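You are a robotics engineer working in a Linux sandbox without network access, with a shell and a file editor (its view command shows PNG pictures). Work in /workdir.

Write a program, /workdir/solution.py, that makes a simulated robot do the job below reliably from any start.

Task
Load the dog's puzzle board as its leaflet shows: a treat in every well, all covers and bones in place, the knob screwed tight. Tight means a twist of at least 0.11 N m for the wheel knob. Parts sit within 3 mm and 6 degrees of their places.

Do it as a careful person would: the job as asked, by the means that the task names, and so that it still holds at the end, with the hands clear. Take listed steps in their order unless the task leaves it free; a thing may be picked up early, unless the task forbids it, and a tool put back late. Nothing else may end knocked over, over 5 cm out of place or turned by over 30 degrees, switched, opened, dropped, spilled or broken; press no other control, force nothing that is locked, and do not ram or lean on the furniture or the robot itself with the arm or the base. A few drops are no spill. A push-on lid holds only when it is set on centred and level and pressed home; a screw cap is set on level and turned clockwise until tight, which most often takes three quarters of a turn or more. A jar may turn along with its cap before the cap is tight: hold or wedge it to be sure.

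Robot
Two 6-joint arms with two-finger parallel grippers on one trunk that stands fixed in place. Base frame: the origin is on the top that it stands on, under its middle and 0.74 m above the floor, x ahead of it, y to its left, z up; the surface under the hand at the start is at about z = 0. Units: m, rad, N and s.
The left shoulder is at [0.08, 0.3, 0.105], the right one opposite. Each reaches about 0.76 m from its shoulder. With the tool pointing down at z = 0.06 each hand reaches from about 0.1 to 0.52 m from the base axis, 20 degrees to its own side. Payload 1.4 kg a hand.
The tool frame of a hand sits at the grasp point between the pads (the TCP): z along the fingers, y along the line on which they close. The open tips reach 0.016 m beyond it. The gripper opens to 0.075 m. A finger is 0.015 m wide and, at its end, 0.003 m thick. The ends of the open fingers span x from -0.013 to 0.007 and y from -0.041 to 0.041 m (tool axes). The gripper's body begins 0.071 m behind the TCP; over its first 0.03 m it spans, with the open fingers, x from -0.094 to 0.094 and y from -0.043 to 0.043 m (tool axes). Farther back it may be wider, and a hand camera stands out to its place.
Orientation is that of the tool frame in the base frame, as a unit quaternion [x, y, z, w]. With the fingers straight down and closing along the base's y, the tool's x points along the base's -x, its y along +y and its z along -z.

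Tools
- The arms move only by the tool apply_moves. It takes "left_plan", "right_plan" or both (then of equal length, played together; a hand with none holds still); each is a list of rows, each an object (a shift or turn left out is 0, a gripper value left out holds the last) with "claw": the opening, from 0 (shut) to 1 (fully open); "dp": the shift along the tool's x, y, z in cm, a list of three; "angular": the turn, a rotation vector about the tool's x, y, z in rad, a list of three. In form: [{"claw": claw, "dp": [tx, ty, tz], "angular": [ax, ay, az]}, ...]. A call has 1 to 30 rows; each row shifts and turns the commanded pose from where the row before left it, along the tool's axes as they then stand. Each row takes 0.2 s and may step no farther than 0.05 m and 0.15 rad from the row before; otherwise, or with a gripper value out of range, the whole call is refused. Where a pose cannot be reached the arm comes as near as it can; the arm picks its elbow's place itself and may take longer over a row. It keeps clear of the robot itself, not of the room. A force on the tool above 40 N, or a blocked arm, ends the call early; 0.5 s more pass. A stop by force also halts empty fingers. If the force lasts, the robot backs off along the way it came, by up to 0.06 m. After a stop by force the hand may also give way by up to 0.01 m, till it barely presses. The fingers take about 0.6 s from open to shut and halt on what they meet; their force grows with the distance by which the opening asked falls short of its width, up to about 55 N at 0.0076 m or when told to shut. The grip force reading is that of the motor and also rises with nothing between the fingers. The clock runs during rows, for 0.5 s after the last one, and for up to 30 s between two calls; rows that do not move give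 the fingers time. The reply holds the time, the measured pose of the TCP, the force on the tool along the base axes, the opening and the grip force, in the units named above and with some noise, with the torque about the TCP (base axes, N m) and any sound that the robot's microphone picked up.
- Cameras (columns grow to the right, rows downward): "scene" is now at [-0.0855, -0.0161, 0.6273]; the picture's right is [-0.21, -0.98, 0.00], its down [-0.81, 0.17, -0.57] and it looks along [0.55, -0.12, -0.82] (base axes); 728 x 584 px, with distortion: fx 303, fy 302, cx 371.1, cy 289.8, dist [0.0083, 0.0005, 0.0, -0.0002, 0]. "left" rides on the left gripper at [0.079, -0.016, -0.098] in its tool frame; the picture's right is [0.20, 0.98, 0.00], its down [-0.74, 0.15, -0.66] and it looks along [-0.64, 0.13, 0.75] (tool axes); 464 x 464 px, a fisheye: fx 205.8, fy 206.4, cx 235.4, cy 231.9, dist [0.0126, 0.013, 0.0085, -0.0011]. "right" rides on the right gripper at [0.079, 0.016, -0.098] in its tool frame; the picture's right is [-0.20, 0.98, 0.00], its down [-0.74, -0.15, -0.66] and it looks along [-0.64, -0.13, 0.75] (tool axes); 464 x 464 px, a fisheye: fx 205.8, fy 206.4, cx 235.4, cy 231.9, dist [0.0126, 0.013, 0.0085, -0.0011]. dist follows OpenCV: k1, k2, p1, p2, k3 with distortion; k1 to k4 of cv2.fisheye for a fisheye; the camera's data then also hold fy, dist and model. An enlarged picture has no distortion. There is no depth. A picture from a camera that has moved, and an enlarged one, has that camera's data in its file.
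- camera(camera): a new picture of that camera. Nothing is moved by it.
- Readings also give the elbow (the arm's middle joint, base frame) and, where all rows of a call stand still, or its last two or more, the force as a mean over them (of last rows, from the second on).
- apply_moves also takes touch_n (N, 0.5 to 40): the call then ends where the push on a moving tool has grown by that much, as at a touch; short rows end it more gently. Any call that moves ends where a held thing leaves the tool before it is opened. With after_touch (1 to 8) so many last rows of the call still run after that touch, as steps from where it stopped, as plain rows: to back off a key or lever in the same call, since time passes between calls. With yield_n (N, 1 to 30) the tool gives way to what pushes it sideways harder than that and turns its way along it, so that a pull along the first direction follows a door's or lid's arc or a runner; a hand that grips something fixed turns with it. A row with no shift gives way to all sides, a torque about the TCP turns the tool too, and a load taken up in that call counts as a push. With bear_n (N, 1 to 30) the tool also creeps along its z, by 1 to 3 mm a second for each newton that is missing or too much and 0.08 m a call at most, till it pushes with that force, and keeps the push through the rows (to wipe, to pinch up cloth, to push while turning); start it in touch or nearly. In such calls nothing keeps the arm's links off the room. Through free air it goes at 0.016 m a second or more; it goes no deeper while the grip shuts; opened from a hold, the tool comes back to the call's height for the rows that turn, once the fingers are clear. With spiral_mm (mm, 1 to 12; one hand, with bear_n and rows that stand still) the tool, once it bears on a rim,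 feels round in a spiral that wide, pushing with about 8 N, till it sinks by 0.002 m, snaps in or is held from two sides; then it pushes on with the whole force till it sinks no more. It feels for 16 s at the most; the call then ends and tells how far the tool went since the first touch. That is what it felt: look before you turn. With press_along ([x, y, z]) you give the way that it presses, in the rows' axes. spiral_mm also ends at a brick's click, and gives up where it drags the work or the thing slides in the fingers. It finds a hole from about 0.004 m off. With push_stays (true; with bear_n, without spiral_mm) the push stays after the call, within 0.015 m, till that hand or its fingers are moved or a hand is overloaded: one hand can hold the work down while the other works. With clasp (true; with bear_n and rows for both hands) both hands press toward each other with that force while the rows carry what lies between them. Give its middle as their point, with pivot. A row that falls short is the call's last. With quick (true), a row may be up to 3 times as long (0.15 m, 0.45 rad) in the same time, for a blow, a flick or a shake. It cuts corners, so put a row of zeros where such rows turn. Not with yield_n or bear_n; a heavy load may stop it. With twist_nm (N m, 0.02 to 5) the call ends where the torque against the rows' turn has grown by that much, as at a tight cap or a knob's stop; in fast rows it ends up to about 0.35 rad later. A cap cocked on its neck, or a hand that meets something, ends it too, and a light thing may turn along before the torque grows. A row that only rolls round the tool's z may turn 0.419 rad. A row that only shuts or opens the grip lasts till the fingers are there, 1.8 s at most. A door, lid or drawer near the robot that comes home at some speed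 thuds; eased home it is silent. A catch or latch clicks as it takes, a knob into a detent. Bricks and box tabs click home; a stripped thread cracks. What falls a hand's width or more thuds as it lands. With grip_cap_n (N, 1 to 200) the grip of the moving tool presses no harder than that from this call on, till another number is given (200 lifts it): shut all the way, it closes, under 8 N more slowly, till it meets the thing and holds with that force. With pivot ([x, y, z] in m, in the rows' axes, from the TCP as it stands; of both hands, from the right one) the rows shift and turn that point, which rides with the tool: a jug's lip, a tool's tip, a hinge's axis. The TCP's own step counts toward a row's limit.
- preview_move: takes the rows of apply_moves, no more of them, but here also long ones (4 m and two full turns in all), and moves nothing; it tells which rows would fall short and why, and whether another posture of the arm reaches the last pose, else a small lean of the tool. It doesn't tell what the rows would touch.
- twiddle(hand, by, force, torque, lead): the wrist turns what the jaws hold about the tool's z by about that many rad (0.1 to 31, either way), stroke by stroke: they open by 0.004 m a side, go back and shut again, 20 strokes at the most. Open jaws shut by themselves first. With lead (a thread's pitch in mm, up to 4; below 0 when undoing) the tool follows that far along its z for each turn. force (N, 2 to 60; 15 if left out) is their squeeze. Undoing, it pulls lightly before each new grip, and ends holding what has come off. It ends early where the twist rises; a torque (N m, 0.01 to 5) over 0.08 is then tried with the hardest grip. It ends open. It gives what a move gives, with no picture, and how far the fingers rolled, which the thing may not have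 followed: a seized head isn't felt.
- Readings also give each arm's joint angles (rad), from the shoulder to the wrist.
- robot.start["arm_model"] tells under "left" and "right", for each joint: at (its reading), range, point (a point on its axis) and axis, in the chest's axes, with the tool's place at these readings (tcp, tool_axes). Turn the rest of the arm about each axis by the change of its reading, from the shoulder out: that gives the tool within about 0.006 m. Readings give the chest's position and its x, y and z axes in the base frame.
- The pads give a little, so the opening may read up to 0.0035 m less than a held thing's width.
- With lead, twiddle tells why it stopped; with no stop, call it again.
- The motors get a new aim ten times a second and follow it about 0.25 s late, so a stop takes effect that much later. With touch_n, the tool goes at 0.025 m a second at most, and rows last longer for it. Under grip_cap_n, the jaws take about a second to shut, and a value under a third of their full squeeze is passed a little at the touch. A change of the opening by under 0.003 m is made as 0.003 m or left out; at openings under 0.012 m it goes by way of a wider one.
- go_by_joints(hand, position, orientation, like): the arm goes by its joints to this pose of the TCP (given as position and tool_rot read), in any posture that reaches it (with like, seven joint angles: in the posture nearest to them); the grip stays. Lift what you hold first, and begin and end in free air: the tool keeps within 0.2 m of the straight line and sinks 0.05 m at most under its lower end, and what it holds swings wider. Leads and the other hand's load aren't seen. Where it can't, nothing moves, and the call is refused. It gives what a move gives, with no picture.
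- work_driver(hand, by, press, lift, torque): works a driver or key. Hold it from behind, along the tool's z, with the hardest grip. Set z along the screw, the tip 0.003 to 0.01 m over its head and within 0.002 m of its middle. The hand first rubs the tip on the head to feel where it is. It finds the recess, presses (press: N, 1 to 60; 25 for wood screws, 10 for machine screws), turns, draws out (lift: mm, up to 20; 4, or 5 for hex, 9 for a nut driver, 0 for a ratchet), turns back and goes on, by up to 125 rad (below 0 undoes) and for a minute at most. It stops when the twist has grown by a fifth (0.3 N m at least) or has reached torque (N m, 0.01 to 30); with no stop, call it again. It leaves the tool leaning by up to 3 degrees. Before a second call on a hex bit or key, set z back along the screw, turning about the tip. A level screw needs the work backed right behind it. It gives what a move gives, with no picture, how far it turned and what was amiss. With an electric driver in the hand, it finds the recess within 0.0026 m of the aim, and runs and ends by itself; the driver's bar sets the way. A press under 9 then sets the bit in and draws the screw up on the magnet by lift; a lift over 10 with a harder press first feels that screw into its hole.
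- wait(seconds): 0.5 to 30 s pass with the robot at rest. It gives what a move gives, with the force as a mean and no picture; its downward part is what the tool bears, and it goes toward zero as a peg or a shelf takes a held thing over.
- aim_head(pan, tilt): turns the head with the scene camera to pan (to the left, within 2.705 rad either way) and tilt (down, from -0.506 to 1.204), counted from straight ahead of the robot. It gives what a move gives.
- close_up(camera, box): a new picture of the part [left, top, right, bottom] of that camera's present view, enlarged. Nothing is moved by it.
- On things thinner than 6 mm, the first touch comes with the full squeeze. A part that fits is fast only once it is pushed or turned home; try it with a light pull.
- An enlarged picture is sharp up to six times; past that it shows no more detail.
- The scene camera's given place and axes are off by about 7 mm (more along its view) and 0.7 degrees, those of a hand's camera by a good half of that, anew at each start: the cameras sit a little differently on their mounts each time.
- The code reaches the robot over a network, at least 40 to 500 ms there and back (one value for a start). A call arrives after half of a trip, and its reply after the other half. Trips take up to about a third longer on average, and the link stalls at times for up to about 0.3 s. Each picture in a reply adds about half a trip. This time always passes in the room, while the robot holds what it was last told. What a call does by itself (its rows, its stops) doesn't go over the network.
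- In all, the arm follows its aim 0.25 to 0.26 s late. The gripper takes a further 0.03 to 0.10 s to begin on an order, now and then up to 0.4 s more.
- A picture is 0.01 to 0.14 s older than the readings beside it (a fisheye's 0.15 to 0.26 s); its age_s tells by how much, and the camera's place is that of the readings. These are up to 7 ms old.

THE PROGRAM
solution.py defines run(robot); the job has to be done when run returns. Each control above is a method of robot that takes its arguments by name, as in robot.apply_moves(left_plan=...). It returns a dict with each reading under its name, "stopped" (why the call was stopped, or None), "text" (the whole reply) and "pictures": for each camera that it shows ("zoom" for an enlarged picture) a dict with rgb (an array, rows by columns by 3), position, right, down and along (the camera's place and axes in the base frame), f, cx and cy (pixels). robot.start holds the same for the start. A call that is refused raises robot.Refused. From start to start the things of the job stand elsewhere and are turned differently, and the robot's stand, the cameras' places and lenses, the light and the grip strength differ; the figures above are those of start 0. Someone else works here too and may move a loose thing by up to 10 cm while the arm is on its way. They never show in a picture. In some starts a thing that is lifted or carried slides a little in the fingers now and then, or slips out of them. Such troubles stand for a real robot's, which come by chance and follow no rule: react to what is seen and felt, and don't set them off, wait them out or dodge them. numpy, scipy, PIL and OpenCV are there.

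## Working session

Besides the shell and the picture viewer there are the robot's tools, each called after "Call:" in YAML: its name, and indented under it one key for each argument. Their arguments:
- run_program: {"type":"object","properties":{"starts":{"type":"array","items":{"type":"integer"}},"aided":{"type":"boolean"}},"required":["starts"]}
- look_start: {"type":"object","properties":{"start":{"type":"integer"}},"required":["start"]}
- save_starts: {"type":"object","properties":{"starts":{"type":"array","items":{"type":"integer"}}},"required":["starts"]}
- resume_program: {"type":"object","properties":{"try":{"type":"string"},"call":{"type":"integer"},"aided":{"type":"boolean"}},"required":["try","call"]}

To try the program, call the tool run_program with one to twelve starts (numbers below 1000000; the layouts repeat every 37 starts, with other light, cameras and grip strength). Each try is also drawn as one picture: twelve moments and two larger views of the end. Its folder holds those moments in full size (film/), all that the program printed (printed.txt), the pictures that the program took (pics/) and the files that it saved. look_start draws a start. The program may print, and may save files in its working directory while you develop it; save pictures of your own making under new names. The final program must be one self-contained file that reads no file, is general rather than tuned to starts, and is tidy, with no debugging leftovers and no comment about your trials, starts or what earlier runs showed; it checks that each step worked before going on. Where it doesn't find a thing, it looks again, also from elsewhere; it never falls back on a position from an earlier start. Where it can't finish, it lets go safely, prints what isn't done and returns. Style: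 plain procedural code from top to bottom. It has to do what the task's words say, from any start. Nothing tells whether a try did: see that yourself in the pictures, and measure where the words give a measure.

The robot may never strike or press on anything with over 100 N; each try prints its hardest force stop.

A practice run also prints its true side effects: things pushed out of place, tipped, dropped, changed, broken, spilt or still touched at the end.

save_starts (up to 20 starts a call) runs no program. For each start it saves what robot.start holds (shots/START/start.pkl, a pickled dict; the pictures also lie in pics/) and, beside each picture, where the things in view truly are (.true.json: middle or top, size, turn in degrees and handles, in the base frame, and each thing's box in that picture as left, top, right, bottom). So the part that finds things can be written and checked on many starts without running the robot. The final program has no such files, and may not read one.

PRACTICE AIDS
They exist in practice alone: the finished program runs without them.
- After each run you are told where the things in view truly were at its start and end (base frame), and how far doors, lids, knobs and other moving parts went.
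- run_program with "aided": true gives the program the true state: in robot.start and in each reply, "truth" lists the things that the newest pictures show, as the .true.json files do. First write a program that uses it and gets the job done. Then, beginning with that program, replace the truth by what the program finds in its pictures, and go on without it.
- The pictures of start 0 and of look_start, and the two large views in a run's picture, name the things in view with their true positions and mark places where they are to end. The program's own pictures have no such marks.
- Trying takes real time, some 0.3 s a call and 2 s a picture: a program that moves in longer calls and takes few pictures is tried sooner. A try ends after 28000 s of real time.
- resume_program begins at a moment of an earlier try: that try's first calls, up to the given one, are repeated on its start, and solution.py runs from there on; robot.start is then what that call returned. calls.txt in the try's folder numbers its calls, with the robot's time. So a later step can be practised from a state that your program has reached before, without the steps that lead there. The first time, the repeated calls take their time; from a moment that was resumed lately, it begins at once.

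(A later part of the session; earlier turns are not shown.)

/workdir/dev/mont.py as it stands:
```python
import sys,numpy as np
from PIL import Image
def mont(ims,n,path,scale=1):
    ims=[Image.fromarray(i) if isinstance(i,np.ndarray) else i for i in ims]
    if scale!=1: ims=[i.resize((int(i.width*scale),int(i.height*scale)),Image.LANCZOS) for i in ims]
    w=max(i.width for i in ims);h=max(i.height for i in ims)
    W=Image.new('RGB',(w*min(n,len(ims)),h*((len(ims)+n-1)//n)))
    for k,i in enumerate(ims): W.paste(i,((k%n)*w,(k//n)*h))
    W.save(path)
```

```bash
cd /workdir; ls -la . src dev runs; cat src/a_base.py
```

```text
.:
total 44
drwxr-xr-x  8 agent agent 4096 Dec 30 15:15 .
drwxr-xr-x 22 root  root  4096 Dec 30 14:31 ..
drwxr-xr-x  2 agent agent 4096 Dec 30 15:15 dev
drwxr-xr-x  2 agent agent 4096 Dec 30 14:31 pics
drwxr-xr-x  8 agent agent 4096 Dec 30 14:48 runs
drwxr-xr-x 22 agent agent 4096 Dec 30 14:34 shots
-rw-r--r--  1 agent agent 4232 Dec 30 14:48 solution.py
drwxr-xr-x  2 agent agent 4096 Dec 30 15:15 src
drwxr-xr-x  3 agent agent 4096 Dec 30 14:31 start0
-rw-r--r--  1 agent agent  851 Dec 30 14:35 tools_layout.py

dev:
total 72
drwxr-xr-x 2 agent agent 4096 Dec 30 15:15 .
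drwxr-xr-x 8 agent agent 4096 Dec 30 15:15 ..
-rw-r--r-- 1 agent agent 6800 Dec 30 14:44 ba.py
-rw-r--r-- 1 agent agent 1744 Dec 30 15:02 chk.py
-rw-r--r-- 1 agent agent 1528 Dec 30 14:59 col.py
-rw-r--r-- 1 agent agent 1678 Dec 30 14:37 exp2.py
-rw-r--r-- 1 agent agent 2592 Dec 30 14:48 exp3.py
-rw-r--r-- 1 agent agent 1065 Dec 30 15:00 fing.py
-rw-r--r-- 1 agent agent 2403 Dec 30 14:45 kfit.py
-rw-r--r-- 1 agent agent 1888 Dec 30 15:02 kfit2.py
-rw-r--r-- 1 agent agent 1640 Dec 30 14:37 kin.py
-rw-r--r-- 1 agent agent 1283 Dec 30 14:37 leaf.py
-rw-r--r-- 1 agent agent  457 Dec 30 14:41 mont.py
-rw-r--r-- 1 agent agent 1047 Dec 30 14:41 rect.py
-rw-r--r-- 1 agent agent 1382 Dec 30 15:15 shape.py
-rw-r--r-- 1 agent agent 1178 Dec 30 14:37 top.py
-rw-r--r-- 1 agent agent 1310 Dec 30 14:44 vis0.py

runs:
total 32
drwxr-xr-x 8 agent agent 4096 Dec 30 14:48 .
drwxr-xr-x 8 agent agent 4096 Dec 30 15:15 ..
drwxr-xr-x 4 agent agent 4096 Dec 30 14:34 002_start0
drwxr-xr-x 4 agent agent 4096 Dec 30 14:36 003_start0
drwxr-xr-x 4 agent agent 4096 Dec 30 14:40 004_start0
drwxr-xr-x 4 agent agent 4096 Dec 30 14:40 004_start1
drwxr-xr-x 4 agent agent 4096 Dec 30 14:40 004_start8
drwxr-xr-x 4 agent agent 4096 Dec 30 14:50 005_start0

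src:
total 44
drwxr-xr-x 2 agent agent  4096 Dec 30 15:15 .
drwxr-xr-x 8 agent agent  4096 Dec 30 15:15 ..
-rw-r--r-- 1 agent agent  8215 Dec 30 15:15 a_base.py
-rw-r--r-- 1 agent agent 20647 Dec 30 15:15 b_vision.py
"""Loads the dog's puzzle board in the leaflet's order: treats, wheel, knob, cups, sliders, bones.

The head camera finds the board and the parts. Each arm learns the error of its own readings
by looking at the board. Every part is measured with the hand camera before it is gripped,
again in the fingers above its place, and once more after it has been let go.

Poses are 4 x 4 matrices, lengths are in m. The board's frame lies in the middle of its top,
x from the wheel to the sliders, y the way the sliders are pushed. A part's frame lies in the
middle of its underside.
"""
import cv2
import numpy as np
from scipy import ndimage
from scipy.optimize import least_squares
from scipy.spatial.transform import Rotation
import os, pickle, time  #DBG

MM = 0.001
DEG = np.pi / 180
HANDS = ('left', 'right')
SIDE = {'left': 1.0, 'right': -1.0}

# The board.
BOARD_HALF = np.array([165, 85]) * MM
BOARD_TOP = 32 * MM
POST = np.array([-92, 0]) * MM
POST_TOP = 35 * MM
RECESS = 7 * MM
WHEEL_WELLS = [POST + 38 * MM * np.array([np.cos(a), np.sin(a)]) for a in (90 * DEG, 210 * DEG, 330 * DEG)]
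SEATS = [np.array([8, y]) * MM for y in (42, -42)]
TRACKS = [68 * MM, 126 * MM]
SLIDER_WELLS = [np.array([x, 26 * MM]) for x in TRACKS]
TRACK_MOUTH = -27 * MM
TRAY_FLOOR = 4 * MM

# The parts. radius and height bound a part; width is what the fingers hold, tip is how far above
# its underside their ends then lie; period is the turn that leaves it the same (0: round).
PARTS = {
    'treat': dict(count=7, radius=11 * MM, height=12 * MM, width=21.5 * MM, tip=5.5 * MM, force=6, period=0),
    'wheel': dict(count=1, radius=62 * MM, height=22 * MM, width=25 * MM, tip=9 * MM, force=25, period=2 * np.pi),
    'knob': dict(count=1, radius=16 * MM, height=21 * MM, width=31.5 * MM, tip=5 * MM, force=20, period=0),
    'cup': dict(count=2, radius=22 * MM, height=41 * MM, width=38 * MM, tip=22 * MM, force=10, period=0),
    'slider': dict(count=2, radius=30 * MM, height=27 * MM, width=16 * MM, tip=15 * MM, force=20, period=np.pi),
    'bone': dict(count=2, radius=29 * MM, height=22 * MM, width=51 * MM, tip=11 * MM, force=20, period=np.pi),
}

# The arms.
JOINT_LOW = np.array([-2.5, -1.535, 0.55, -1.535, -1.535, -2.059])
JOINT_HIGH = np.array([2.5, 2.059, 3.054, 1.535, 1.535, 2.059])
PARKED = np.array([0.0, -0.5, 1.6, 1.1, 0.0, 0.0])
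WRIST_TO_TCP = np.array([44, 0, 166.3]) * MM
FINGER_END = 16 * MM
FULL_OPENING = 75 * MM


def log(*words):  #DBG
    with open('log.txt', 'a') as f:  #DBG
        print(*[np.round(w, 2) if isinstance(w, (np.ndarray, float)) else w for w in words], file=f)  #DBG


# ---------------------------------------------------------------- geometry

def rx(a):
    c, s = np.cos(a), np.sin(a)
    return np.array([[1, 0, 0], [0, c, -s], [0, s, c]])


def ry(a):
    c, s = np.cos(a), np.sin(a)
    return np.array([[c, 0, s], [0, 1, 0], [-s, 0, c]])


def rz(a):
    c, s = np.cos(a), np.sin(a)
    return np.array([[c, -s, 0], [s, c, 0], [0, 0, 1]])


def pose(rotation, position):
    T = np.eye(4)
    T[:3, :3] = rotation
    T[:3, 3] = position
    return T


def shift(x, y, z):
    return pose(np.eye(3), [x, y, z])


def upright(xy, z, yaw=0.0):
    return pose(rz(yaw), [xy[0], xy[1], z])


def inv(T):
    return pose(T[:3, :3].T, -T[:3, :3].T @ T[:3, 3])


def apply(T, points):
    return points @ T[:3, :3].T + T[:3, 3]


def twist(v):
    """The pose of a shift v[:3] and a rotation vector v[3:]."""
    return pose(cv2.Rodrigues(np.array(v[3:], float))[0], v[:3])


def untwist(T):
    return np.r_[T[:3, 3], Rotation.from_matrix(T[:3, :3]).as_rotvec()]


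def yaw_of(T):
    return np.arctan2(T[1, 0] - T[0, 1], T[0, 0] + T[1, 1])


def lean_of(T):
    return np.arccos(np.clip(T[2, 2], -1, 1))


def wrap(angle, period=2 * np.pi):
    return (angle + period / 2) % period - period / 2 if period else 0.0


def apart(A, B):
    """The level distance between two poses."""
    return float(np.hypot(*(A[:2, 3] - B[:2, 3])))


def ramp(value, zero, one):
    return np.clip((value - zero) / (one - zero), 0, 1)


def ring(radius, z=0.0, centre=(0.0, 0.0), count=48):
    a = np.arange(count) * 2 * np.pi / count
    return np.c_[centre[0] + radius * np.cos(a), centre[1] + radius * np.sin(a), np.full(count, z)]


def box(x, y, z):
    return np.array([[a, b, c] for a in x for b in y for c in z], float)


# ---------------------------------------------------------------- arm model

def links(hand, q, flaws=np.zeros(7)):
    """The joints as (point, axis) and the tool's pose. flaws: small tilts and link length errors."""
    foot = np.array([0.06, 0.3 * SIDE[hand], 0.105])
    R = rx(flaws[0]) @ ry(flaws[1]) @ rz(q[0])
    p = foot + R @ [0.02, 0, 0]
    joints = [(foot, R[:, 2]), (p, R[:, 1])]
    R = R @ rx(flaws[2]) @ ry(q[1])
    p = p + R @ [0, 0, 0.264 + flaws[3]]
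    joints.append((p, R[:, 1]))
    R = R @ rx(flaws[4]) @ ry(q[2])
    p = p + R @ [-0.06, 0, 0.245 + flaws[5]]
    joints.append((p, R[:, 1]))
    R = R @ ry(q[3])
    p = p + R @ [0, 0, 0.074]
    joints.append((p, R[:, 0]))
    R = R @ rx(q[4]) @ ry(flaws[6]) @ rz(q[5])
    joints.append((p, R[:, 2]))
    return joints, pose(R, p + R @ WRIST_TO_TCP)


def forward(hand, q):
    return links(hand, q)[1]


def backward(hand, T):
    """The joint angles of a tool pose, elbow up; a pose out of reach gives a straight elbow."""
    wrist = T[:3, 3] - T[:3, :3] @ WRIST_TO_TCP - [0.06, 0.3 * SIDE[hand], 0.105]
    swing = np.arctan2(wrist[1], wrist[0])
    R = rz(-swing) @ T[:3, :3]
    pitch = np.arctan2(R[0, 2], R[2, 2]) % (2 * np.pi)
    r = np.hypot(wrist[0], wrist[1]) - 0.02 - 0.074 * np.sin(pitch)
    z = wrist[2] - 0.074 * np.cos(pitch)
    upper, fore = 0.264, np.hypot(0.06, 0.245)
    bend = np.arccos(np.clip((r * r + z * z - upper ** 2 - fore ** 2) / (2 * upper * fore), -1, 1))
    shoulder = np.arctan2(r, z) - np.arctan2(fore * np.sin(bend), upper + fore * np.cos(bend))
    elbow = bend + np.arctan2(0.06, 0.245)
    return np.array([swing, shoulder, elbow, pitch - shoulder - elbow,
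                     -np.arcsin(np.clip(R[1, 2], -1, 1)), np.arctan2(R[1, 0], R[1, 1])])


def joint_room(q):
    """How far the tightest joint is from its end."""
    return float(np.minimum(q - JOINT_LOW, JOINT_HIGH - q).min())


# An arm's errors: 6 joint offsets, 4 joint compliances, 7 flaws, 6 for the camera's mount.
ERRORS_MEAN = np.r_[np.zeros(6), np.array([0.02, 0.09, 0.7, 0.7]) * DEG, 0, -0.012, np.zeros(11)]
ERRORS_SPREAD = np.r_[np.array([1.5, 1.0, 1.0, 3, 3, 3]) * DEG, np.array([0.03, 0.06, 0.25, 0.2]) * DEG,
                      0.005, 0.007, 0.004, 0.001, 0.003, 0.0015, 0.003, [0.005] * 3, [0.5 * DEG] * 3]


def loads(hand, q):
    """The torque of the arm's weight on the four joints that bend under it."""
    joints, tool = links(hand, q)
    p = [point for point, _ in joints]
    masses = np.array([1.2, 1.0, 0.85, 0.7])
    centres = np.array([(p[1] + p[2]) / 2, (p[2] + p[3]) / 2, 0.25 * p[3] + 0.75 * p[4],
                        apply(tool, np.array([-0.03, 0, -0.09]))])
    torques = []
    for k, (point, axis) in enumerate(joints[1:5]):
        arm = masses[k:] @ (centres[k:] - point)
        torques.append(9.8 * (arm[0] * axis[1] - arm[1] * axis[0]))
    return np.array(torques)


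def true_tool(hand, errors, q, load=None):
    """Where the tool truly is when the joints read q."""
    bent = q + errors[:6]
    bent[1:5] += errors[6:10] * (loads(hand, q) if load is None else load)
    return links(hand, bent, errors[10:17])[1]


def mount(hand, errors):
    """The hand camera's pose in the tool's frame."""
    s = SIDE[hand]
    along, right = np.array([-0.6427, 0.1336 * s, 0.7544]), np.array([0.2029 * s, 0.9792, 0])
    axes = Rotation.from_matrix(np.c_[right, np.cross(along, right), along]).as_matrix()
    return pose(axes, [0.0785, -0.016 * s, -0.098]) @ twist(errors[17:])


def joints_for(S, hand, T, rounds=3):
    """The joint readings at which the tool truly has the pose T."""
    errors = S['errors'][hand]
    wanted = backward(hand, T)
    q = wanted - errors[:6]
    for _ in range(rounds):
        if q[2] < JOINT_LOW[2] - 0.15:
            break
        q = q + wanted - backward(hand, true_tool(hand, errors, q))
    return q
```

```bash
cd /workdir; cat src/b_vision.py; cat dev/shape.py
```

```text
# ---------------------------------------------------------------- pictures

def develop(raw, gains, camera_pose):
    """A picture with its colour cast taken out, its hue and saturation, and its camera's pose."""
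    pic = {key: raw[key] for key in ('f', 'fy', 'cx', 'cy', 'dist', 'model') if key in raw}
    if 'dist' not in raw:
        pic['cx'], pic['cy'] = raw['cx'] + 0.5, raw['cy'] + 0.5
    rgb = raw['rgb'].astype(np.float32) * np.float32(gains)
    soft = cv2.GaussianBlur(rgb, (0, 0), 1.0) + 1
    red, green, blue = np.moveaxis(soft, 2, 0)
    value = soft.max(2)
    pic.update(rgb=cv2.GaussianBlur(rgb, (0, 0), 0.6), soft=soft, value=value, pose=camera_pose,
               hue=(green - blue) / np.maximum(red - blue, 2), sat=1 - soft.min(2) / value,
               warm=(red > green) & (red > blue))
    pic['finger'] = ((pic['sat'] < 0.33) & (value < 85)) | (value < 22)
    pic['raw'] = raw  #DBG
    pic['gains'] = gains  #DBG
    return pic


def given_pose(raw):
    axes = Rotation.from_matrix(np.c_[raw['right'], raw['down'], raw['along']]).as_matrix()
    return pose(axes, raw['position'])


def project(pic, points):
    """The pixels of points that are given in the camera's frame."""
    x, y, z = points[..., 0], points[..., 1], points[..., 2]
    if pic.get('model') == 'fisheye':
        r = np.hypot(x, y) + 1e-12
        angle = np.arctan2(r, z)
        scale = angle * np.polyval([*pic['dist'][::-1], 1], angle * angle) / r
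    else:
        scale = 1 / np.maximum(z, 1e-3)
        if 'dist' in pic:
            r2 = np.minimum((x * x + y * y) * scale * scale, 9)
            scale = scale * (1 + r2 * (pic['dist'][0] + r2 * pic['dist'][1]))
    return np.stack([pic['f'] * x * scale + pic['cx'], pic.get('fy', pic['f']) * y * scale + pic['cy']], -1)


def pixels(pic, points):
    """The pixels of points that are given in the base frame."""
    return project(pic, apply(inv(pic['pose']), points))


def in_view(pic, uv, margin=3):
    rows, columns = pic['value'].shape
    u, v = uv[..., 0], uv[..., 1]
    seen = (u > margin) & (u < columns - 1 - margin) & (v > margin) & (v < rows - 1 - margin)
    if pic.get('model') == 'fisheye':
        seen &= np.hypot(u - columns / 2, v - rows / 2) < columns / 2 - 5 - margin
    return seen


def sample(image, uv):
    flat = uv.reshape(uv.shape[0], -1, 2).astype(np.float32)
    values = cv2.remap(np.asarray(image, np.float32), flat[..., 0], flat[..., 1], cv2.INTER_LINEAR,
                       borderMode=cv2.BORDER_REPLICATE)
    return values.reshape(uv.shape[:-1] + image.shape[2:])


def colour(pic, kind):
    """How much each pixel has the colour of a kind of thing, from 0 to 1."""
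    if kind not in pic:
        red, green, blue = np.moveaxis(pic['soft'], 2, 0)
        hue, sat, warm, value = pic['hue'], pic['sat'], pic['warm'], pic['value']
        if kind == 'wheel':
            match = ramp(green / np.maximum(red, blue), 1.02, 1.25) * ramp(value, 15, 25)
        elif kind == 'slider':
            match = ramp(blue / red, 1.15, 1.6) * ramp(blue / green, 1.05, 1.25)
        elif kind == 'knob':
            match = warm * ramp(hue, 0.2, 0.12) * ramp(sat, 0.35, 0.48)
        elif kind == 'cup':
            match = warm * ramp(hue, 0.2, 0.27) * ramp(sat, 0.64, 0.74) * ramp(value, 50, 75)
        elif kind == 'treat':
            match = warm * ramp(hue, 0.1, 0.17) * ramp(hue, 0.38, 0.31) * ramp(sat, 0.35, 0.48) * ramp(sat, 0.9, 0.82)
        elif kind == 'bone':
            match = ramp(sat, 0.36, 0.2) * ramp(value, 70, 100)
        elif kind == 'board':
            match = warm * ramp(hue, 0.45, 0.52) * ramp(sat, 0.2, 0.3) * ramp(value, 60, 90)
        else:
            match = warm * ramp(hue, 0.2, 0.27) * ramp(hue, 0.85, 0.75) * ramp(sat, 0.2, 0.3)
        pic[kind] = match.astype(np.float32)
    return pic[kind]


def cast_gains(raw):
    """The gains that give the wooden top, which fills most of the picture, its known colour."""
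    rgb = cv2.GaussianBlur(raw['rgb'].astype(np.float32), (0, 0), 2).reshape(-1, 3) + 1
    ratios = rgb[:, 1:] / rgb[:, :1]
    wood = (rgb[:, 0] > 70) & (ratios[:, 0] > 0.5) & (ratios[:, 0] < 0.8) & (ratios[:, 1] > 0.28) & (ratios[:, 1] < 0.63)
    wood &= (ratios[:, 0] - ratios[:, 1]) / (1.001 - ratios[:, 1]) < 0.53
    if wood.sum() < 2000:
        return np.ones(3)
    return np.r_[1, np.array([0.655, 0.435]) / np.median(ratios[wood], 0)]


# ---------------------------------------------------------------- edge fitting

def slope_of(pic, T, points, normals):
    """The pixels of the points and how they move along their normals with each twist of T."""
    uv = project(pic, apply(T, points))
    steps = np.concatenate([np.broadcast_to(np.eye(3)[:, None], (3, len(points), 3)),
                            np.cross(np.eye(3)[:, None], points[None])])
    moved = project(pic, apply(T, points + 1e-5 * steps))
    return uv, ((moved - uv) * normals).sum(2).T / 1e-5


def across(uv, normals, reach):
    """Sampling places on short lines across an edge, half a pixel apart, and their offsets."""
    offsets = np.arange(-reach - 3, reach + 3.01, 0.5)
    along = np.c_[normals[:, 1], -normals[:, 0]]
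    return offsets, (uv[:, None, None] + offsets[None, :, None, None] * normals[:, None, None]
                     + np.array([-1.2, 0, 1.2])[None, None, :, None] * along[:, None, None])


def strongest(offsets, contrast, weight, reach, least):
    """On each line the offset of the best contrast peak, and whether there is one."""
    middle = offsets[5:-5]
    peak = (contrast >= np.roll(contrast, 1, 1)) & (contrast >= np.roll(contrast, -1, 1))
    score = contrast * weight * peak * np.exp(-0.35 * (middle / reach) ** 2)
    k = score[:, 1:-1].argmax(1) + 1
    i = np.arange(len(k))
    a, b, c = contrast[i, k - 1], contrast[i, k], contrast[i, k + 1]
    fine = np.clip(0.5 * (a - c) / np.minimum(a - 2 * b + c, -1e-6), -1, 1)
    return middle[k] + 0.5 * fine, score[i, k] > least


def align(pics, edges, T, prior, spread, pivot, reaches):
    """Moves the pose T (thing in camera) until the thing's edges lie on those of the pictures.

    The thing is believed to be at prior, within spread along and about the axes of pivot.
    Gives the pose, the number of edge points that fit, and the number that should show."""
    fitting = wanted = 0
    for reach in reaches:
        found = [(pic, *edges(pic, T, reach)) for pic in pics]
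        wanted = sum(item[4] for item in found)
        found = [item for item in found if len(item[1])]
        fitting = 0
        for _ in range(3 if found else 0):
            rows, gaps = [], []
            for pic, points, seen, normals, _ in found:
                uv, J = slope_of(pic, T @ pivot, apply(inv(pivot), points), normals)
                rows.append(J)
                gaps.append(((seen - uv) * normals).sum(1))
            J, gap = np.vstack(rows), np.concatenate(gaps)
            weight = 1 / (1 + (gap / max(0.25 * reach, 0.5)) ** 2) / max(0.7, 0.3 * reach) ** 2
            drift = untwist(inv(prior @ pivot) @ T @ pivot)
            step = np.linalg.solve(J.T @ (J * weight[:, None]) + np.diag(spread ** -2.0),
                                   J.T @ (weight * gap) - drift / spread ** 2)
            T = T @ pivot @ twist(step) @ inv(pivot)
            fitting = int((abs(gap) < max(0.5 * reach, 0.8)).sum())
    return T, fitting, wanted


# ---------------------------------------------------------------- the board in a picture

def board_model():
    """Points on the board's edges, the level directions to their brighter sides, and their sorts."""
    points, normals, sorts = [], [], []

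    def circle(centre, z, radius, count, sort):
        points.extend(ring(radius * MM, z, centre, count))
        normals.extend(ring(1, count=count))
        sorts.extend([sort] * count)

    def line(a, b, z, normal, count, sort='top'):
        t = np.linspace(0.07, 0.93, count)[:, None]
        points.extend(np.c_[np.array(a) * (1 - t) + np.array(b) * t, np.full(count, z)] * MM)
        normals.extend([(*normal, 0)] * count)
        sorts.extend([sort] * count)

    for s in (-1, 1):
        line((-180, 85 * s), (180, 85 * s), 0, (0, -s), 70)
        line((165 * s, -92), (165 * s, 92), 0, (-s, 0), 36)
    for well in WHEEL_WELLS:
        circle(well, 0, 15, 32, 'top')
    for seat in SEATS:
        circle(seat, 0, 22.8, 48, 'top')
        circle(seat, -RECESS, 15, 32, 'seat')
    for well in SLIDER_WELLS:
        x = well[0] / MM
        circle(well, -RECESS, 15, 32, 'track')
        line((x - 21, -54.1), (x + 21, -54.1), 0, (0, -1), 14)
        line((x - 13, 50), (x + 13, 50), 0, (0, 1), 8)
        for s in (-1, 1):
            line((x + 21.1 * s, -54), (x + 21.1 * s, -4), 0, (s, 0), 16)
            line((x + 15.8 * s, 0), (x + 15.8 * s, 56), 3.4, (-s, 0), 12, 'rail')
            line((x + 26.2 * s, 0), (x + 26.2 * s, 56), 3.4, (s, 0), 12, 'rail')
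            line((x + 17 * s, -0.2), (x + 25 * s, -0.2), 3.4, (0, -1), 3, 'rail')
            line((x + 17 * s, 56.1), (x + 25 * s, 56.1), 3.4, (0, 1), 3, 'rail')
    return np.array(points), np.array(normals, float), np.array(sorts)


BOARD_POINTS, BOARD_NORMALS, BOARD_SORTS = board_model()


def board_outline(pic, T):
    """The board's edge points that its own shape does not hide, with their pixels and normals."""
    sight = inv(T)[:3, 3] - BOARD_POINTS
    crossing = BOARD_POINTS + sight * ((2 * MM - BOARD_POINTS[:, 2]) / sight[:, 2])[:, None]
    hidden = (BOARD_SORTS == 'rail') & ((sight * BOARD_NORMALS).sum(1) > 0)
    hidden |= (BOARD_SORTS == 'seat') & (np.hypot(crossing[:, 0] - SEATS[0][0], abs(crossing[:, 1]) - SEATS[0][1]) > 22 * MM)
    hidden |= (BOARD_SORTS == 'track') & (abs(crossing[:, 0, None] - TRACKS).min(1) > 14 * MM)
    uv = project(pic, apply(T, BOARD_POINTS))
    shown = ~hidden & (apply(T, BOARD_POINTS)[:, 2] > 0.02) & in_view(pic, uv)
    points, outward, uv = BOARD_POINTS[shown], BOARD_NORMALS[shown], uv[shown]
    along = project(pic, apply(T, points + 1e-4 * np.cross(outward, [0, 0, 1]))) - uv
    normals = np.c_[along[:, 1], -along[:, 0]] / (np.hypot(*along.T)[:, None] + 1e-12)
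    normals *= np.sign(((project(pic, apply(T, points + 1e-4 * outward)) - uv) * normals).sum(1))[:, None]
    return points, uv, normals


def board_edges(pic, T, reach):
    """Looks for the board's edges within reach pixels of where the pose T puts them."""
    points, uv, normals = board_outline(pic, T)
    if len(points):
        bare = sample(colour(pic, 'wood') * pic.get('uncovered', 1), uv[:, None])[:, 0] > 0.5
        points, uv, normals = points[bare], uv[bare], normals[bare]
    if not len(points):
        return points, uv, normals, 0
    offsets, places = across(uv, normals, reach)
    light = sample(pic['rgb'], places).mean(2) @ np.float32([0.3, 0.7, 0])
    wood = sample(colour(pic, 'wood'), places[:, :, 1])
    rise = light[:, 7:-3] - light[:, 3:-7]
    weight = wood[:, 10:] * wood[:, :-10] / (light[:, 7:-3] + light[:, 3:-7] + 10)
    offset, good = strongest(offsets, rise, weight, reach, 0.028)
    seen = uv + (offset + 0.2)[:, None] * normals
    return points[good], seen[good], normals[good], len(points)


def board_guesses(pic, T, turn, step):
    """The few best poses of the board among those that differ from T by a turn of the camera."""
    points, _, normals = board_outline(pic, T)
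    if len(points) < 30:
        return []
    light = cv2.GaussianBlur(np.log(pic['rgb'] @ np.float32([0.3, 0.7, 0]) + 10), (0, 0), 2.2)
    wood = cv2.erode(colour(pic, 'wood') * pic.get('uncovered', 1), np.ones((7, 7)))
    slopes = np.dstack([cv2.Sobel(light, cv2.CV_32F, 1, 0) * wood, cv2.Sobel(light, cv2.CV_32F, 0, 1) * wood])
    angles = np.arange(-turn, turn + 1e-6, step)
    turns = box(angles, angles, angles[::2])
    turned = np.einsum('kij,nj->kni', Rotation.from_rotvec(turns).as_matrix(), apply(T, points[::2]))
    scores = np.clip((sample(slopes, project(pic, turned)) * normals[::2]).sum(2), -0.3, 0.3).sum(1)
    best = []
    for k in np.argsort(-scores)[:60]:
        if all(np.linalg.norm(turns[k] - other) > 2.5 * step for other in best):
            best.append(turns[k])
    return [twist(np.r_[0, 0, 0, t]) @ T for t in best[:4]]


def from_above(pic, image, z, cell, xs=(0.0, 0.75), ys=(-0.8, 0.8)):
    """An image laid on the level plane at height z, 0 where out of view, and the cells' places."""
    x, y = np.meshgrid(np.arange(*xs, cell), np.arange(*ys, cell), indexing='ij')
    uv = pixels(pic, np.dstack([x, y, np.full(x.shape, z)]))
    return sample(image, uv) * in_view(pic, uv, 1), np.dstack([x, y])


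def spot_board(pic):
    """Where the pale board lies in the head camera's picture; its two ends are not told apart."""
    cell = 5 * MM
    evidence = 2 * colour(pic, 'board') - colour(pic, 'wood')
    top, places = from_above(pic, evidence, BOARD_TOP, cell)
    grid = np.dstack(np.meshgrid(*[np.arange(-42, 43) * cell] * 2, indexing='ij'))
    best = (-np.inf, None)
    for yaw in np.arange(0, 180, 3) * DEG:
        beyond = (abs(grid @ rz(yaw)[:2, :2]) - BOARD_HALF).max(2)
        kernel = np.float32((beyond < 0) - 1.0 * ((beyond > 0) & (beyond < 0.02)))
        score = cv2.filter2D(top, -1, kernel, borderType=cv2.BORDER_CONSTANT)
        k = np.unravel_index(score.argmax(), score.shape)
        if score[k] > best[0]:
            best = (score[k], upright(places[k], BOARD_TOP, yaw))
    return best[1]


# ---------------------------------------------------------------- parts in a picture

def turned_solid(*profile, centre=(0, 0)):
    return np.vstack([ring(r * MM, z * MM, np.array(centre) * MM) for r, z in profile])


# Each part as a union of convex solids.
SOLIDS = {
    'treat': [turned_solid((10.6, 0), (10.6, 12))],
    'wheel': [turned_solid((62, 0), (62, 5))],
    'knob': [turned_solid((15.7, 0), (15.7, 15), (13, 21))],
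    'cup': [turned_solid((22, 0), (22, 7), (17, 36), (12.5, 41))],
    'slider': [box((-20, 20), (-23, 23), (0, 5.5)) * MM, turned_solid((8, 5), (8, 24), (6.5, 27))],
    'bone': [turned_solid((10, 0), (10, 20.8), (8.8, 22), centre=(x, y)) for x in (-9.5, 9.5) for y in (-15.5, 15.5)]
    + [box((-9, 9), (-15, 15), (0, 22)) * MM],
}
WHEEL_HOLE = [ring(14.5 * MM, z, (0, -38 * MM)) for z in (0, 5 * MM)]


def flatten(T, points):
    seen = apply(T, points)
    return seen[:, :2] / np.maximum(seen[:, 2:], 0.01)


def within(corners, spots, margin):
    """Which spots lie inside a convex polygon whose corners run as those of cv2.convexHull do."""
    sides = np.roll(corners, -1, 0) - corners
    sides /= np.hypot(*sides.T)[:, None] + 1e-12
    toward = spots[:, None] - corners[None]
    return (sides[:, 0] * toward[..., 1] - sides[:, 1] * toward[..., 0]).min(1) > margin


def part_outline(pic, kind, T):
    """Points on a part's silhouette at the pose T, their pixels and their outward normals."""
    def hull(solid):
        return solid[cv2.convexHull(np.float32(flatten(T, solid)), returnPoints=False)[:, 0]]

    def walk(corners):
        closed = np.vstack([corners, corners[:1]])
        lengths = np.r_[0, np.cumsum(np.hypot(*np.diff(flatten(T, closed), axis=0).T))]
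        at = np.arange(0, lengths[-1], PARTS[kind]['radius'] / 22 / np.linalg.norm(T[:3, 3]))
        k = np.searchsorted(lengths, at, 'right') - 1
        sides = closed[k + 1] - closed[k]
        return closed[k] + sides * ((at - lengths[k]) / (lengths[k + 1] - lengths[k]))[:, None], sides

    hulls = [hull(solid) for solid in SOLIDS[kind]]
    pieces = []
    for corners in hulls:
        points, sides = walk(corners)
        for other in hulls:
            if other is not corners:
                keep = ~within(flatten(T, other), flatten(T, points), -0.002)
                points, sides = points[keep], sides[keep]
        pieces.append((points, sides))
    if kind == 'wheel':
        rims = [hull(rim) for rim in WHEEL_HOLE]
        for corners, other in (rims, rims[::-1]):
            points, sides = walk(corners)
            keep = within(flatten(T, other), flatten(T, points), 0)
            pieces.append((points[keep], -sides[keep]))
    points, sides = (np.vstack(part) for part in zip(*pieces))
    uv = project(pic, apply(T, points))
    along = project(pic, apply(T, points + 0.01 * sides)) - uv
    return points, uv, np.c_[along[:, 1], -along[:, 0]] / (np.hypot(*along.T)[:, None] + 1e-12)


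def part_edges(pic, kind, T, reach):
    """Looks for a part's silhouette within reach pixels of where the pose T puts it."""
    points, uv, normals = part_outline(pic, kind, T)
    shown = in_view(pic, uv)
    if shown.any():
        shown &= sample(pic['finger'], uv[:, None] + np.array([-2, 0, 3])[:, None] * normals[:, None]).max(1) < 0.5
    points, uv, normals = points[shown], uv[shown], normals[shown]
    if not len(points):
        return points, uv, normals, 0
    offsets, places = across(uv, normals, reach)
    rgb = sample(pic['rgb'], places).mean(2)
    contrast = np.linalg.norm(rgb[:, 7:-3] - rgb[:, 3:-7], axis=2)
    own = sample(colour(pic, kind), places[:, :, 1])
    finger = sample(pic['finger'], places[:, :, 1])
    if kind == 'bone':
        sat = sample(pic['sat'], places).mean(2)
        weight = ramp(sat[:, 10:] - sat[:, :-10], 0.02, 0.1) * ramp(sat[:, :-10], 0.5, 0.4) * ramp(sat[:, 10:], 0.3, 0.42)
    else:
        weight = np.maximum(own[:, :-10] - own[:, 10:], 0)
    weight = weight * (1 - finger[:, 10:]) * (1 - finger[:, :-10])
    offset, good = strongest(offsets, contrast, weight, reach, 2.5)
    return points[good], (uv + offset[:, None] * normals)[good], normals[good], len(points)


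def fit_part(pic, kind, guesses, prior, spread, pivot=np.eye(4), slack=6 * MM):
    """A part's pose in the base frame and the share of its outline that fits.

    Of the guessed poses, each shifted in the picture by up to slack, the best is refined."""
    to_camera = inv(pic['pose'])
    per_m = pic['f'] / np.linalg.norm((to_camera @ prior)[:3, 3])
    step = max(1.0, min(slack, PARTS[kind]['radius']) / 8 * per_m)
    steps = np.arange(-slack * per_m, slack * per_m + 1e-6, step)
    shifts = box(steps, steps, [0])[:, :2]
    own = cv2.GaussianBlur(colour(pic, kind), (0, 0), 0.6 * step)
    free = cv2.erode(np.float32(~pic['finger']), np.ones((5, 5)))
    best = (-np.inf, None)
    for guess in guesses:
        T = to_camera @ guess
        points, uv, normals = part_outline(pic, kind, T)
        inner, outer = (uv[None, ::2] + shifts[:, None] + side * 1.5 * step * normals[::2] for side in (-1, 1))
        scores = ((sample(own, inner) - sample(own, outer)) * sample(free, outer) * in_view(pic, outer)).mean(1)
        if scores.max() > best[0]:
            du, dv = shifts[scores.argmax()] / pic['f']
            turn = twist([0, 0, 0, -dv, du, 0])
            best = (scores.max(), pose(T[:3, :3], apply(turn, T[:3, 3])))
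    reaches = [max(2.0, k * step) for k in (3, 2, 1.3)] + [2.0 + 0.15 * MM * per_m] * 2
    T, fitting, wanted = align([pic], lambda p, T, reach: part_edges(p, kind, T, reach), best[1],
                               to_camera @ prior, spread, pivot, reaches)
    whole = len(part_outline(pic, kind, T)[0])
    return pic['pose'] @ T, fitting / max(wanted, 0.4 * whole)


def fit_standing(pic, kind, xy, z, slack=8 * MM, z_spread=1.5 * MM):
    """The pose of a part that stands upright near xy on a surface at height z, and how well it fits."""
    period = PARTS[kind]['period']
    guesses = [upright(xy, z, yaw) for yaw in np.arange(0, period or 0.1, 12 * DEG)]
    spread = np.array([0.03, 0.03, z_spread, 0.3 * DEG, 0.3 * DEG, 100 if period else 1e-3])
    if period:
        guesses = [fit_part(pic, kind, guesses, guesses[0], spread, slack=slack)[0]]
        slack = 2 * MM
    return fit_part(pic, kind, guesses, upright(xy, z, yaw_of(guesses[0])), spread, slack=slack)


def spot_parts(pic, kind, z, xs=(0.0, 0.75), ys=(-0.8, 0.8)):
    """Places of blobs with the colour and size of a part that stands at height z, the best first."""
    part = PARTS[kind]
    cell = max(2 * MM, part['radius'] / 10)
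    level = z + part['height'] * {'wheel': 0.2, 'slider': 0.25, 'bone': 0.9}.get(kind, 0.5)
    top, places = from_above(pic, colour(pic, kind), level, cell, xs, ys)
    r = np.hypot(*np.meshgrid(*[np.arange(-21, 22) * cell / part['radius']] * 2))
    core, rim = r < 0.8, (r > 1.35) & (r < 1.9)
    score = cv2.filter2D(top, -1, np.float32(core / core.sum() - 1.3 * rim / rim.sum()))
    score = cv2.GaussianBlur(score, (0, 0), 1.0)
    peaks = (score > 0.3) & (score == ndimage.maximum_filter(score, int(2.4 * part['radius'] / cell) | 1))
    return [places[peaks][k] for k in np.argsort(-score[peaks])]


import sys; sys.path.insert(0,'dev')
exec(open('src/a_base.py').read()+open('src/b_vision.py').read())
from mont import mont
np.set_printoptions(linewidth=200,suppress=True,precision=2)
def draw(pic,kind,P,reach=3):
    im=np.clip(pic['rgb'],0,255).astype(np.uint8).copy(); T=inv(pic['pose'])@P
    _,uv,n=part_outline(pic,kind,T); pts,seen,n,w=part_edges(pic,kind,T,reach)
    for u in uv: cv2.circle(im,tuple(int(round(x)) for x in u),0,(0,255,255),1)
    for u in seen: cv2.circle(im,tuple(int(round(x)) for x in u),0,(255,255,0),1)
    return im
if __name__=='__main__':
    D=pickle.load(open('runs/005_start0/data.pkl','rb')); ims=[]
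    gains={d['hand']:cast_gains(d['pic']) for d in D['fing']}; print(gains)
    for d in D['data']:
        kind=d['t']['name'].split()[-1]; z=d['t']['foot_top_z'][0]
        full=develop(d['pic'],gains[d['hand']],given_pose(d['pic'])); c=d['t']['centre']
        sp=spot_parts(full,kind,z,(c[0]-.15,c[0]+.15),(c[1]-.15,c[1]+.15)); sp.sort(key=lambda p:np.hypot(*(p-c[:2])))
        pic=develop(d['zoom'],gains[d['hand']],given_pose(d['pic'])); t=time.time()
        P,q=fit_standing(pic,kind,sp[0],z,z_spread=.02)
        print(kind,len(sp),(P[:3,3]-[*c[:2],z])*1000,round(yaw_of(P)/DEG),d['t']['yaw'],round(q,2),round(time.time()-t,2)); ims.append(draw(pic,kind,P))
    mont([ims[i] for i in [0,4,6,7,10,12,14,16,18,20]],5,'/tmp/a.png',.8)
```

```bash
cd /workdir; rm -f /tmp/a.png; python dev/shape.py; nproc; free -g; cat dev/exp3.py; cat shots/0/pics/*scene.true.json | head -c 3000
```

```text
{'right': array([1.  , 0.99, 0.98]), 'left': array([1.  , 1.03, 1.05])}
treat 14 [ 3.96 -4.86 -6.45] 0 -89.0 0.54 0.01
treat 17 [ 1.48 -6.26 -6.59] 0 -89.0 0.57 0.01
treat 12 [ 6.42 -0.5  -7.11] 0 -89.0 0.47 0.01
treat 13 [ 0.06 -2.92 -1.67] 0 -89.0 0.54 0.01
wheel 1 [-5.06 -6.2  -0.03] -98 -97.0 0.66 0.05
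wheel 1 [ 0.51 -4.6   2.72] -97 -97.0 0.85 0.05
wheel 1 [-10.     2.12   3.23] -95 -97.0 0.82 0.05
cup 1 [-4.71 -7.45  5.1 ] 0 136.0 0.74 0.01
cup 2 [ 2.09 -5.97  5.28] 0 136.0 0.82 0.01
cup 2 [-9.37 -1.46  3.14] 0 136.0 0.8 0.01
slider 1 [-2.11 -8.88 -2.64] 114 112.0 0.88 0.03
slider 1 [ -6.24 -11.22   2.36] 114 112.0 0.96 0.04
slider 1 [ 1.41 -6.48  1.27] 114 112.0 0.71 0.03
slider 1 [-9.86 -0.79  1.86] 115 112.0 0.52 0.03
bone 1 [-4.11 -7.69  2.88] 142 -40.0 0.54 0.07
bone 2 [ -5.21 -10.62   5.12] 143 -40.0 0.59 0.07
bone 2 [ 3.   -7.07  1.39] 142 -40.0 0.64 0.07
bone 2 [-9.54 -2.71  1.02] 143 -40.0 0.63 0.07
knob 1 [12.74 -9.45 -1.16] 0 -36.0 0.48 0.01
knob 1 [ 13.99 -14.47   7.85] 0 -36.0 0.52 0.01
knob 1 [13.67 -4.52  1.54] 0 -36.0 0.36 0.01
knob 1 [  6.08 -14.4   -1.34] 0 -36.0 0.41 0.01
2
               total        used        free      shared  buff/cache   available
Mem:               3           0           3           0           0           3
Swap:              0           0           0
import pickle
def run(robot):
    truth=robot.start['truth']; data=[]; fing=[]
    def go(hand,T):
        r=robot.go_by_joints(hand=hand,position=T[:3,3].tolist(),orientation=Rot.from_matrix(T[:3,:3]).as_quat().tolist()); return robot.wait(seconds=0.5)
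    def strip(r): return {k:v for k,v in r.items() if k not in('pictures','text')}
    for hand in ['right','left']:
        for c in [1,0.6,0.3,0.0,1]:
            robot.apply_moves(**{hand+'_plan':[{'claw':c}]}); r=robot.wait(seconds=0.5)
            fing.append(dict(hand=hand,r=strip(r),pic=robot.camera(camera=hand)['pictures'][hand],zoom=robot.close_up(camera=hand,box=[150,140,320,310])['pictures']['zoom']))
    go('right',pose(tool(1.57),[0.3,-0.1,0.12])); robot.camera(camera='scene')
    def sz(P,w):
        p=robot.camera(camera='scene')['pictures']['scene']; c=np.array([p['right'],p['down'],p['along']])@(np.array(P)-p['position']); u=p['f']*c[0]/c[2]+p['cx']; v=p['f']*c[1]/c[2]+p['cy']
        return robot.close_up(camera='scene',box=[int(u-w),int(v-w*.8),int(u+w),int(v+w*.8)])['pictures']['zoom']
    side=[sz([0.3,-0.1,0.2],130)]
    robot.apply_moves(right_plan=[{'claw':0.3}]); side.append(sz([0.3,-0.1,0.14],50))
    go('right',pose(tool(0),[0.33,-0.1,0.12])); side.append(sz([0.3,-0.1,0.2],130)); side.append(sz([0.33,-0.1,0.14],50))
    robot.apply_moves(right_plan=[{'claw':1}])
    seen=set()
    for t in truth:
        if t['name'] in seen or t['name'] in('puzzle board','treat tray'): continue
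        c=np.array(t['centre']); hand='left' if t['name']=='dog treat' else 'right'
        if t['name']!='dog treat' and (c[1]>-0.1 or c[0]>0.5): continue
        seen.add(t['name'])
        if hand=='left': go('right',pose(tool(0),[0.39,-0.3,0.12]))
        base=np.arctan2(c[1]-0.3*SIDE[hand],c[0]-0.06)
        for roll,back,h in [(0,0.0,0.075),(0,-0.06,0.11),(1.2,0,0.09),(-1.2,0,0.09)]:
            R=tool(base+roll); T=pose(R,np.r_[c[:2],h]+R[:,0]*(back+0.02))
            if not ok(ik(hand,T)): continue
            r=go(hand,T); p=robot.camera(camera=hand)['pictures'][hand]
            x=np.array([p['right'],p['down'],p['along']])@(c-p['position']); th=np.arctan2(np.hypot(x[0],x[1]),x[2]); uv=p['f']*th*x[:2]/np.hypot(x[0],x[1])+[p['cx'],p['cy']]
            w=p['f']*(max(t['size'])*.62+.012)/np.linalg.norm(x)
            z=robot.close_up(camera=hand,box=[int(np.clip(a,0,463)) for a in (uv[0]-w,uv[1]-w,uv[0]+w,uv[1]+w)])['pictures']['zoom']
            data.append(dict(hand=hand,t=t,r=strip(r),pic=p,zoom=z))
    pickle.dump(dict(data=data,fing=fing,side=side,truth=truth),open('data.pkl','wb'))
{"time_s": 0.0, "things": [{"name": "puzzle board", "centre": [0.36, -0.04, 0.033], "size": [0.33, 0.17, 0.067], "yaw": -90.0, "tilt": 0, "foot_top_z": [0.0, 0.067], "box": [268, 243, 416, 328]}, {"name": "dog treat", "centre": [0.381, 0.206, 0.01], "size": [0.022, 0.022, 0.012], "yaw": -89.0, "tilt": 0, "foot_top_z": [0.004, 0.016], "box": [231, 289, 242, 299]}, {"name": "dog treat", "centre": [0.428, 0.235, 0.01], "size": [0.022, 0.022, 0.012], "yaw": -66.0, "tilt": 0, "foot_top_z": [0.004, 0.016], "box": [220, 275, 230, 285]}, {"name": "dog treat", "centre": [0.427, 0.29, 0.01], "size": [0.022, 0.022, 0.012], "yaw": -43.0, "tilt": 0, "foot_top_z": [0.004, 0.016], "box": [196,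 279, 207, 289]}, {"name": "dog treat", "centre": [0.379, 0.316, 0.01], "size": [0.022, 0.022, 0.012], "yaw": -20.0, "tilt": 0, "foot_top_z": [0.004, 0.016], "box": [181, 298, 194, 308]}, {"name": "dog treat", "centre": [0.332, 0.288, 0.01], "size": [0.022, 0.022, 0.012], "yaw": 3.0, "tilt": 0, "foot_top_z": [0.004, 0.016], "box": [192, 312, 204, 323]}, {"name": "dog treat", "centre": [0.333, 0.233, 0.01], "size": [0.022, 0.022, 0.012], "yaw": 26.0, "tilt": 0, "foot_top_z": [0.004, 0.016], "box": [218, 308, 229, 318]}, {"name": "dog treat", "centre": [0.38, 0.261, 0.01], "size": [0.022, 0.022, 0.012], "yaw": 49.0, "tilt": 0, "foot_top_z": [0.004, 0.016], "box": [207, 293, 218, 303]}, {"name": "puzzle wheel", "centre": [0.487, -0.388, 0.011], "size": [0.124, 0.124, 0.022], "yaw": -97.0, "tilt": 0, "foot_top_z": [0.0, 0.022], "box": [432, 214, 476, 247]}, {"name": "hiding cup", "centre": [0.445, -0.269, 0.021], "size": [0.044, 0.044, 0.041], "yaw": 136.0, "tilt": 0, "foot_top_z": [0.0, 0.041], "box": [411, 233, 427, 254]}, {"name": "hiding cup", "centre": [0.508, 0.014, 0.021], "size": [0.044, 0.044, 0.041], "yaw": -22.0, "tilt": 0, "foot_top_z": [0.0, 0.041], "box": [304, 232, 321, 252]}, {"name": "puzzle slider", "centre": [0.34, -0.298, 0.014], "size": [0.04, 0.046, 0.027], "yaw": 112.0, "tilt": 0, "foot_top_z": [0.0, 0.027], "box": [430, 266, 454, 285]}, {"name": "locking bone", "centre": [0.224, -0.284, 0.011], "size": [0.039, 0.051, 0.022], "yaw": -40.0, "tilt": 0, "foot_top_z": [0.0, 0.022], "box": [441, 302, 467, 325]}, {"name": "puzzle slider", "centre": [0.516, -0.09, 0.014], "size": [0.04, 0.046, 0.027], "yaw": -35.0, "tilt": 0, "foot_top_z": [0.0, 0.027], "box": [340, 230, 360, 246]}, {"name": "locking bone", "centre": [0.332, -0.423, 0.011], "size": [0.039, 0.051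, 0.022], "yaw": 83.0, "tilt": 0, "foot_top_z": [0.0, 0.022], "box": [479, 258, 499, 279]}, {"name": "wheel knob", "centre": [0.127, -0.138, 0.011], "size": [0.032, 0.032, 0.021], "yaw": -36.0, "tilt": 0, "foot_top_z": [0.0, 0.021], "box": [396, 357, 412, 374]}]}
```

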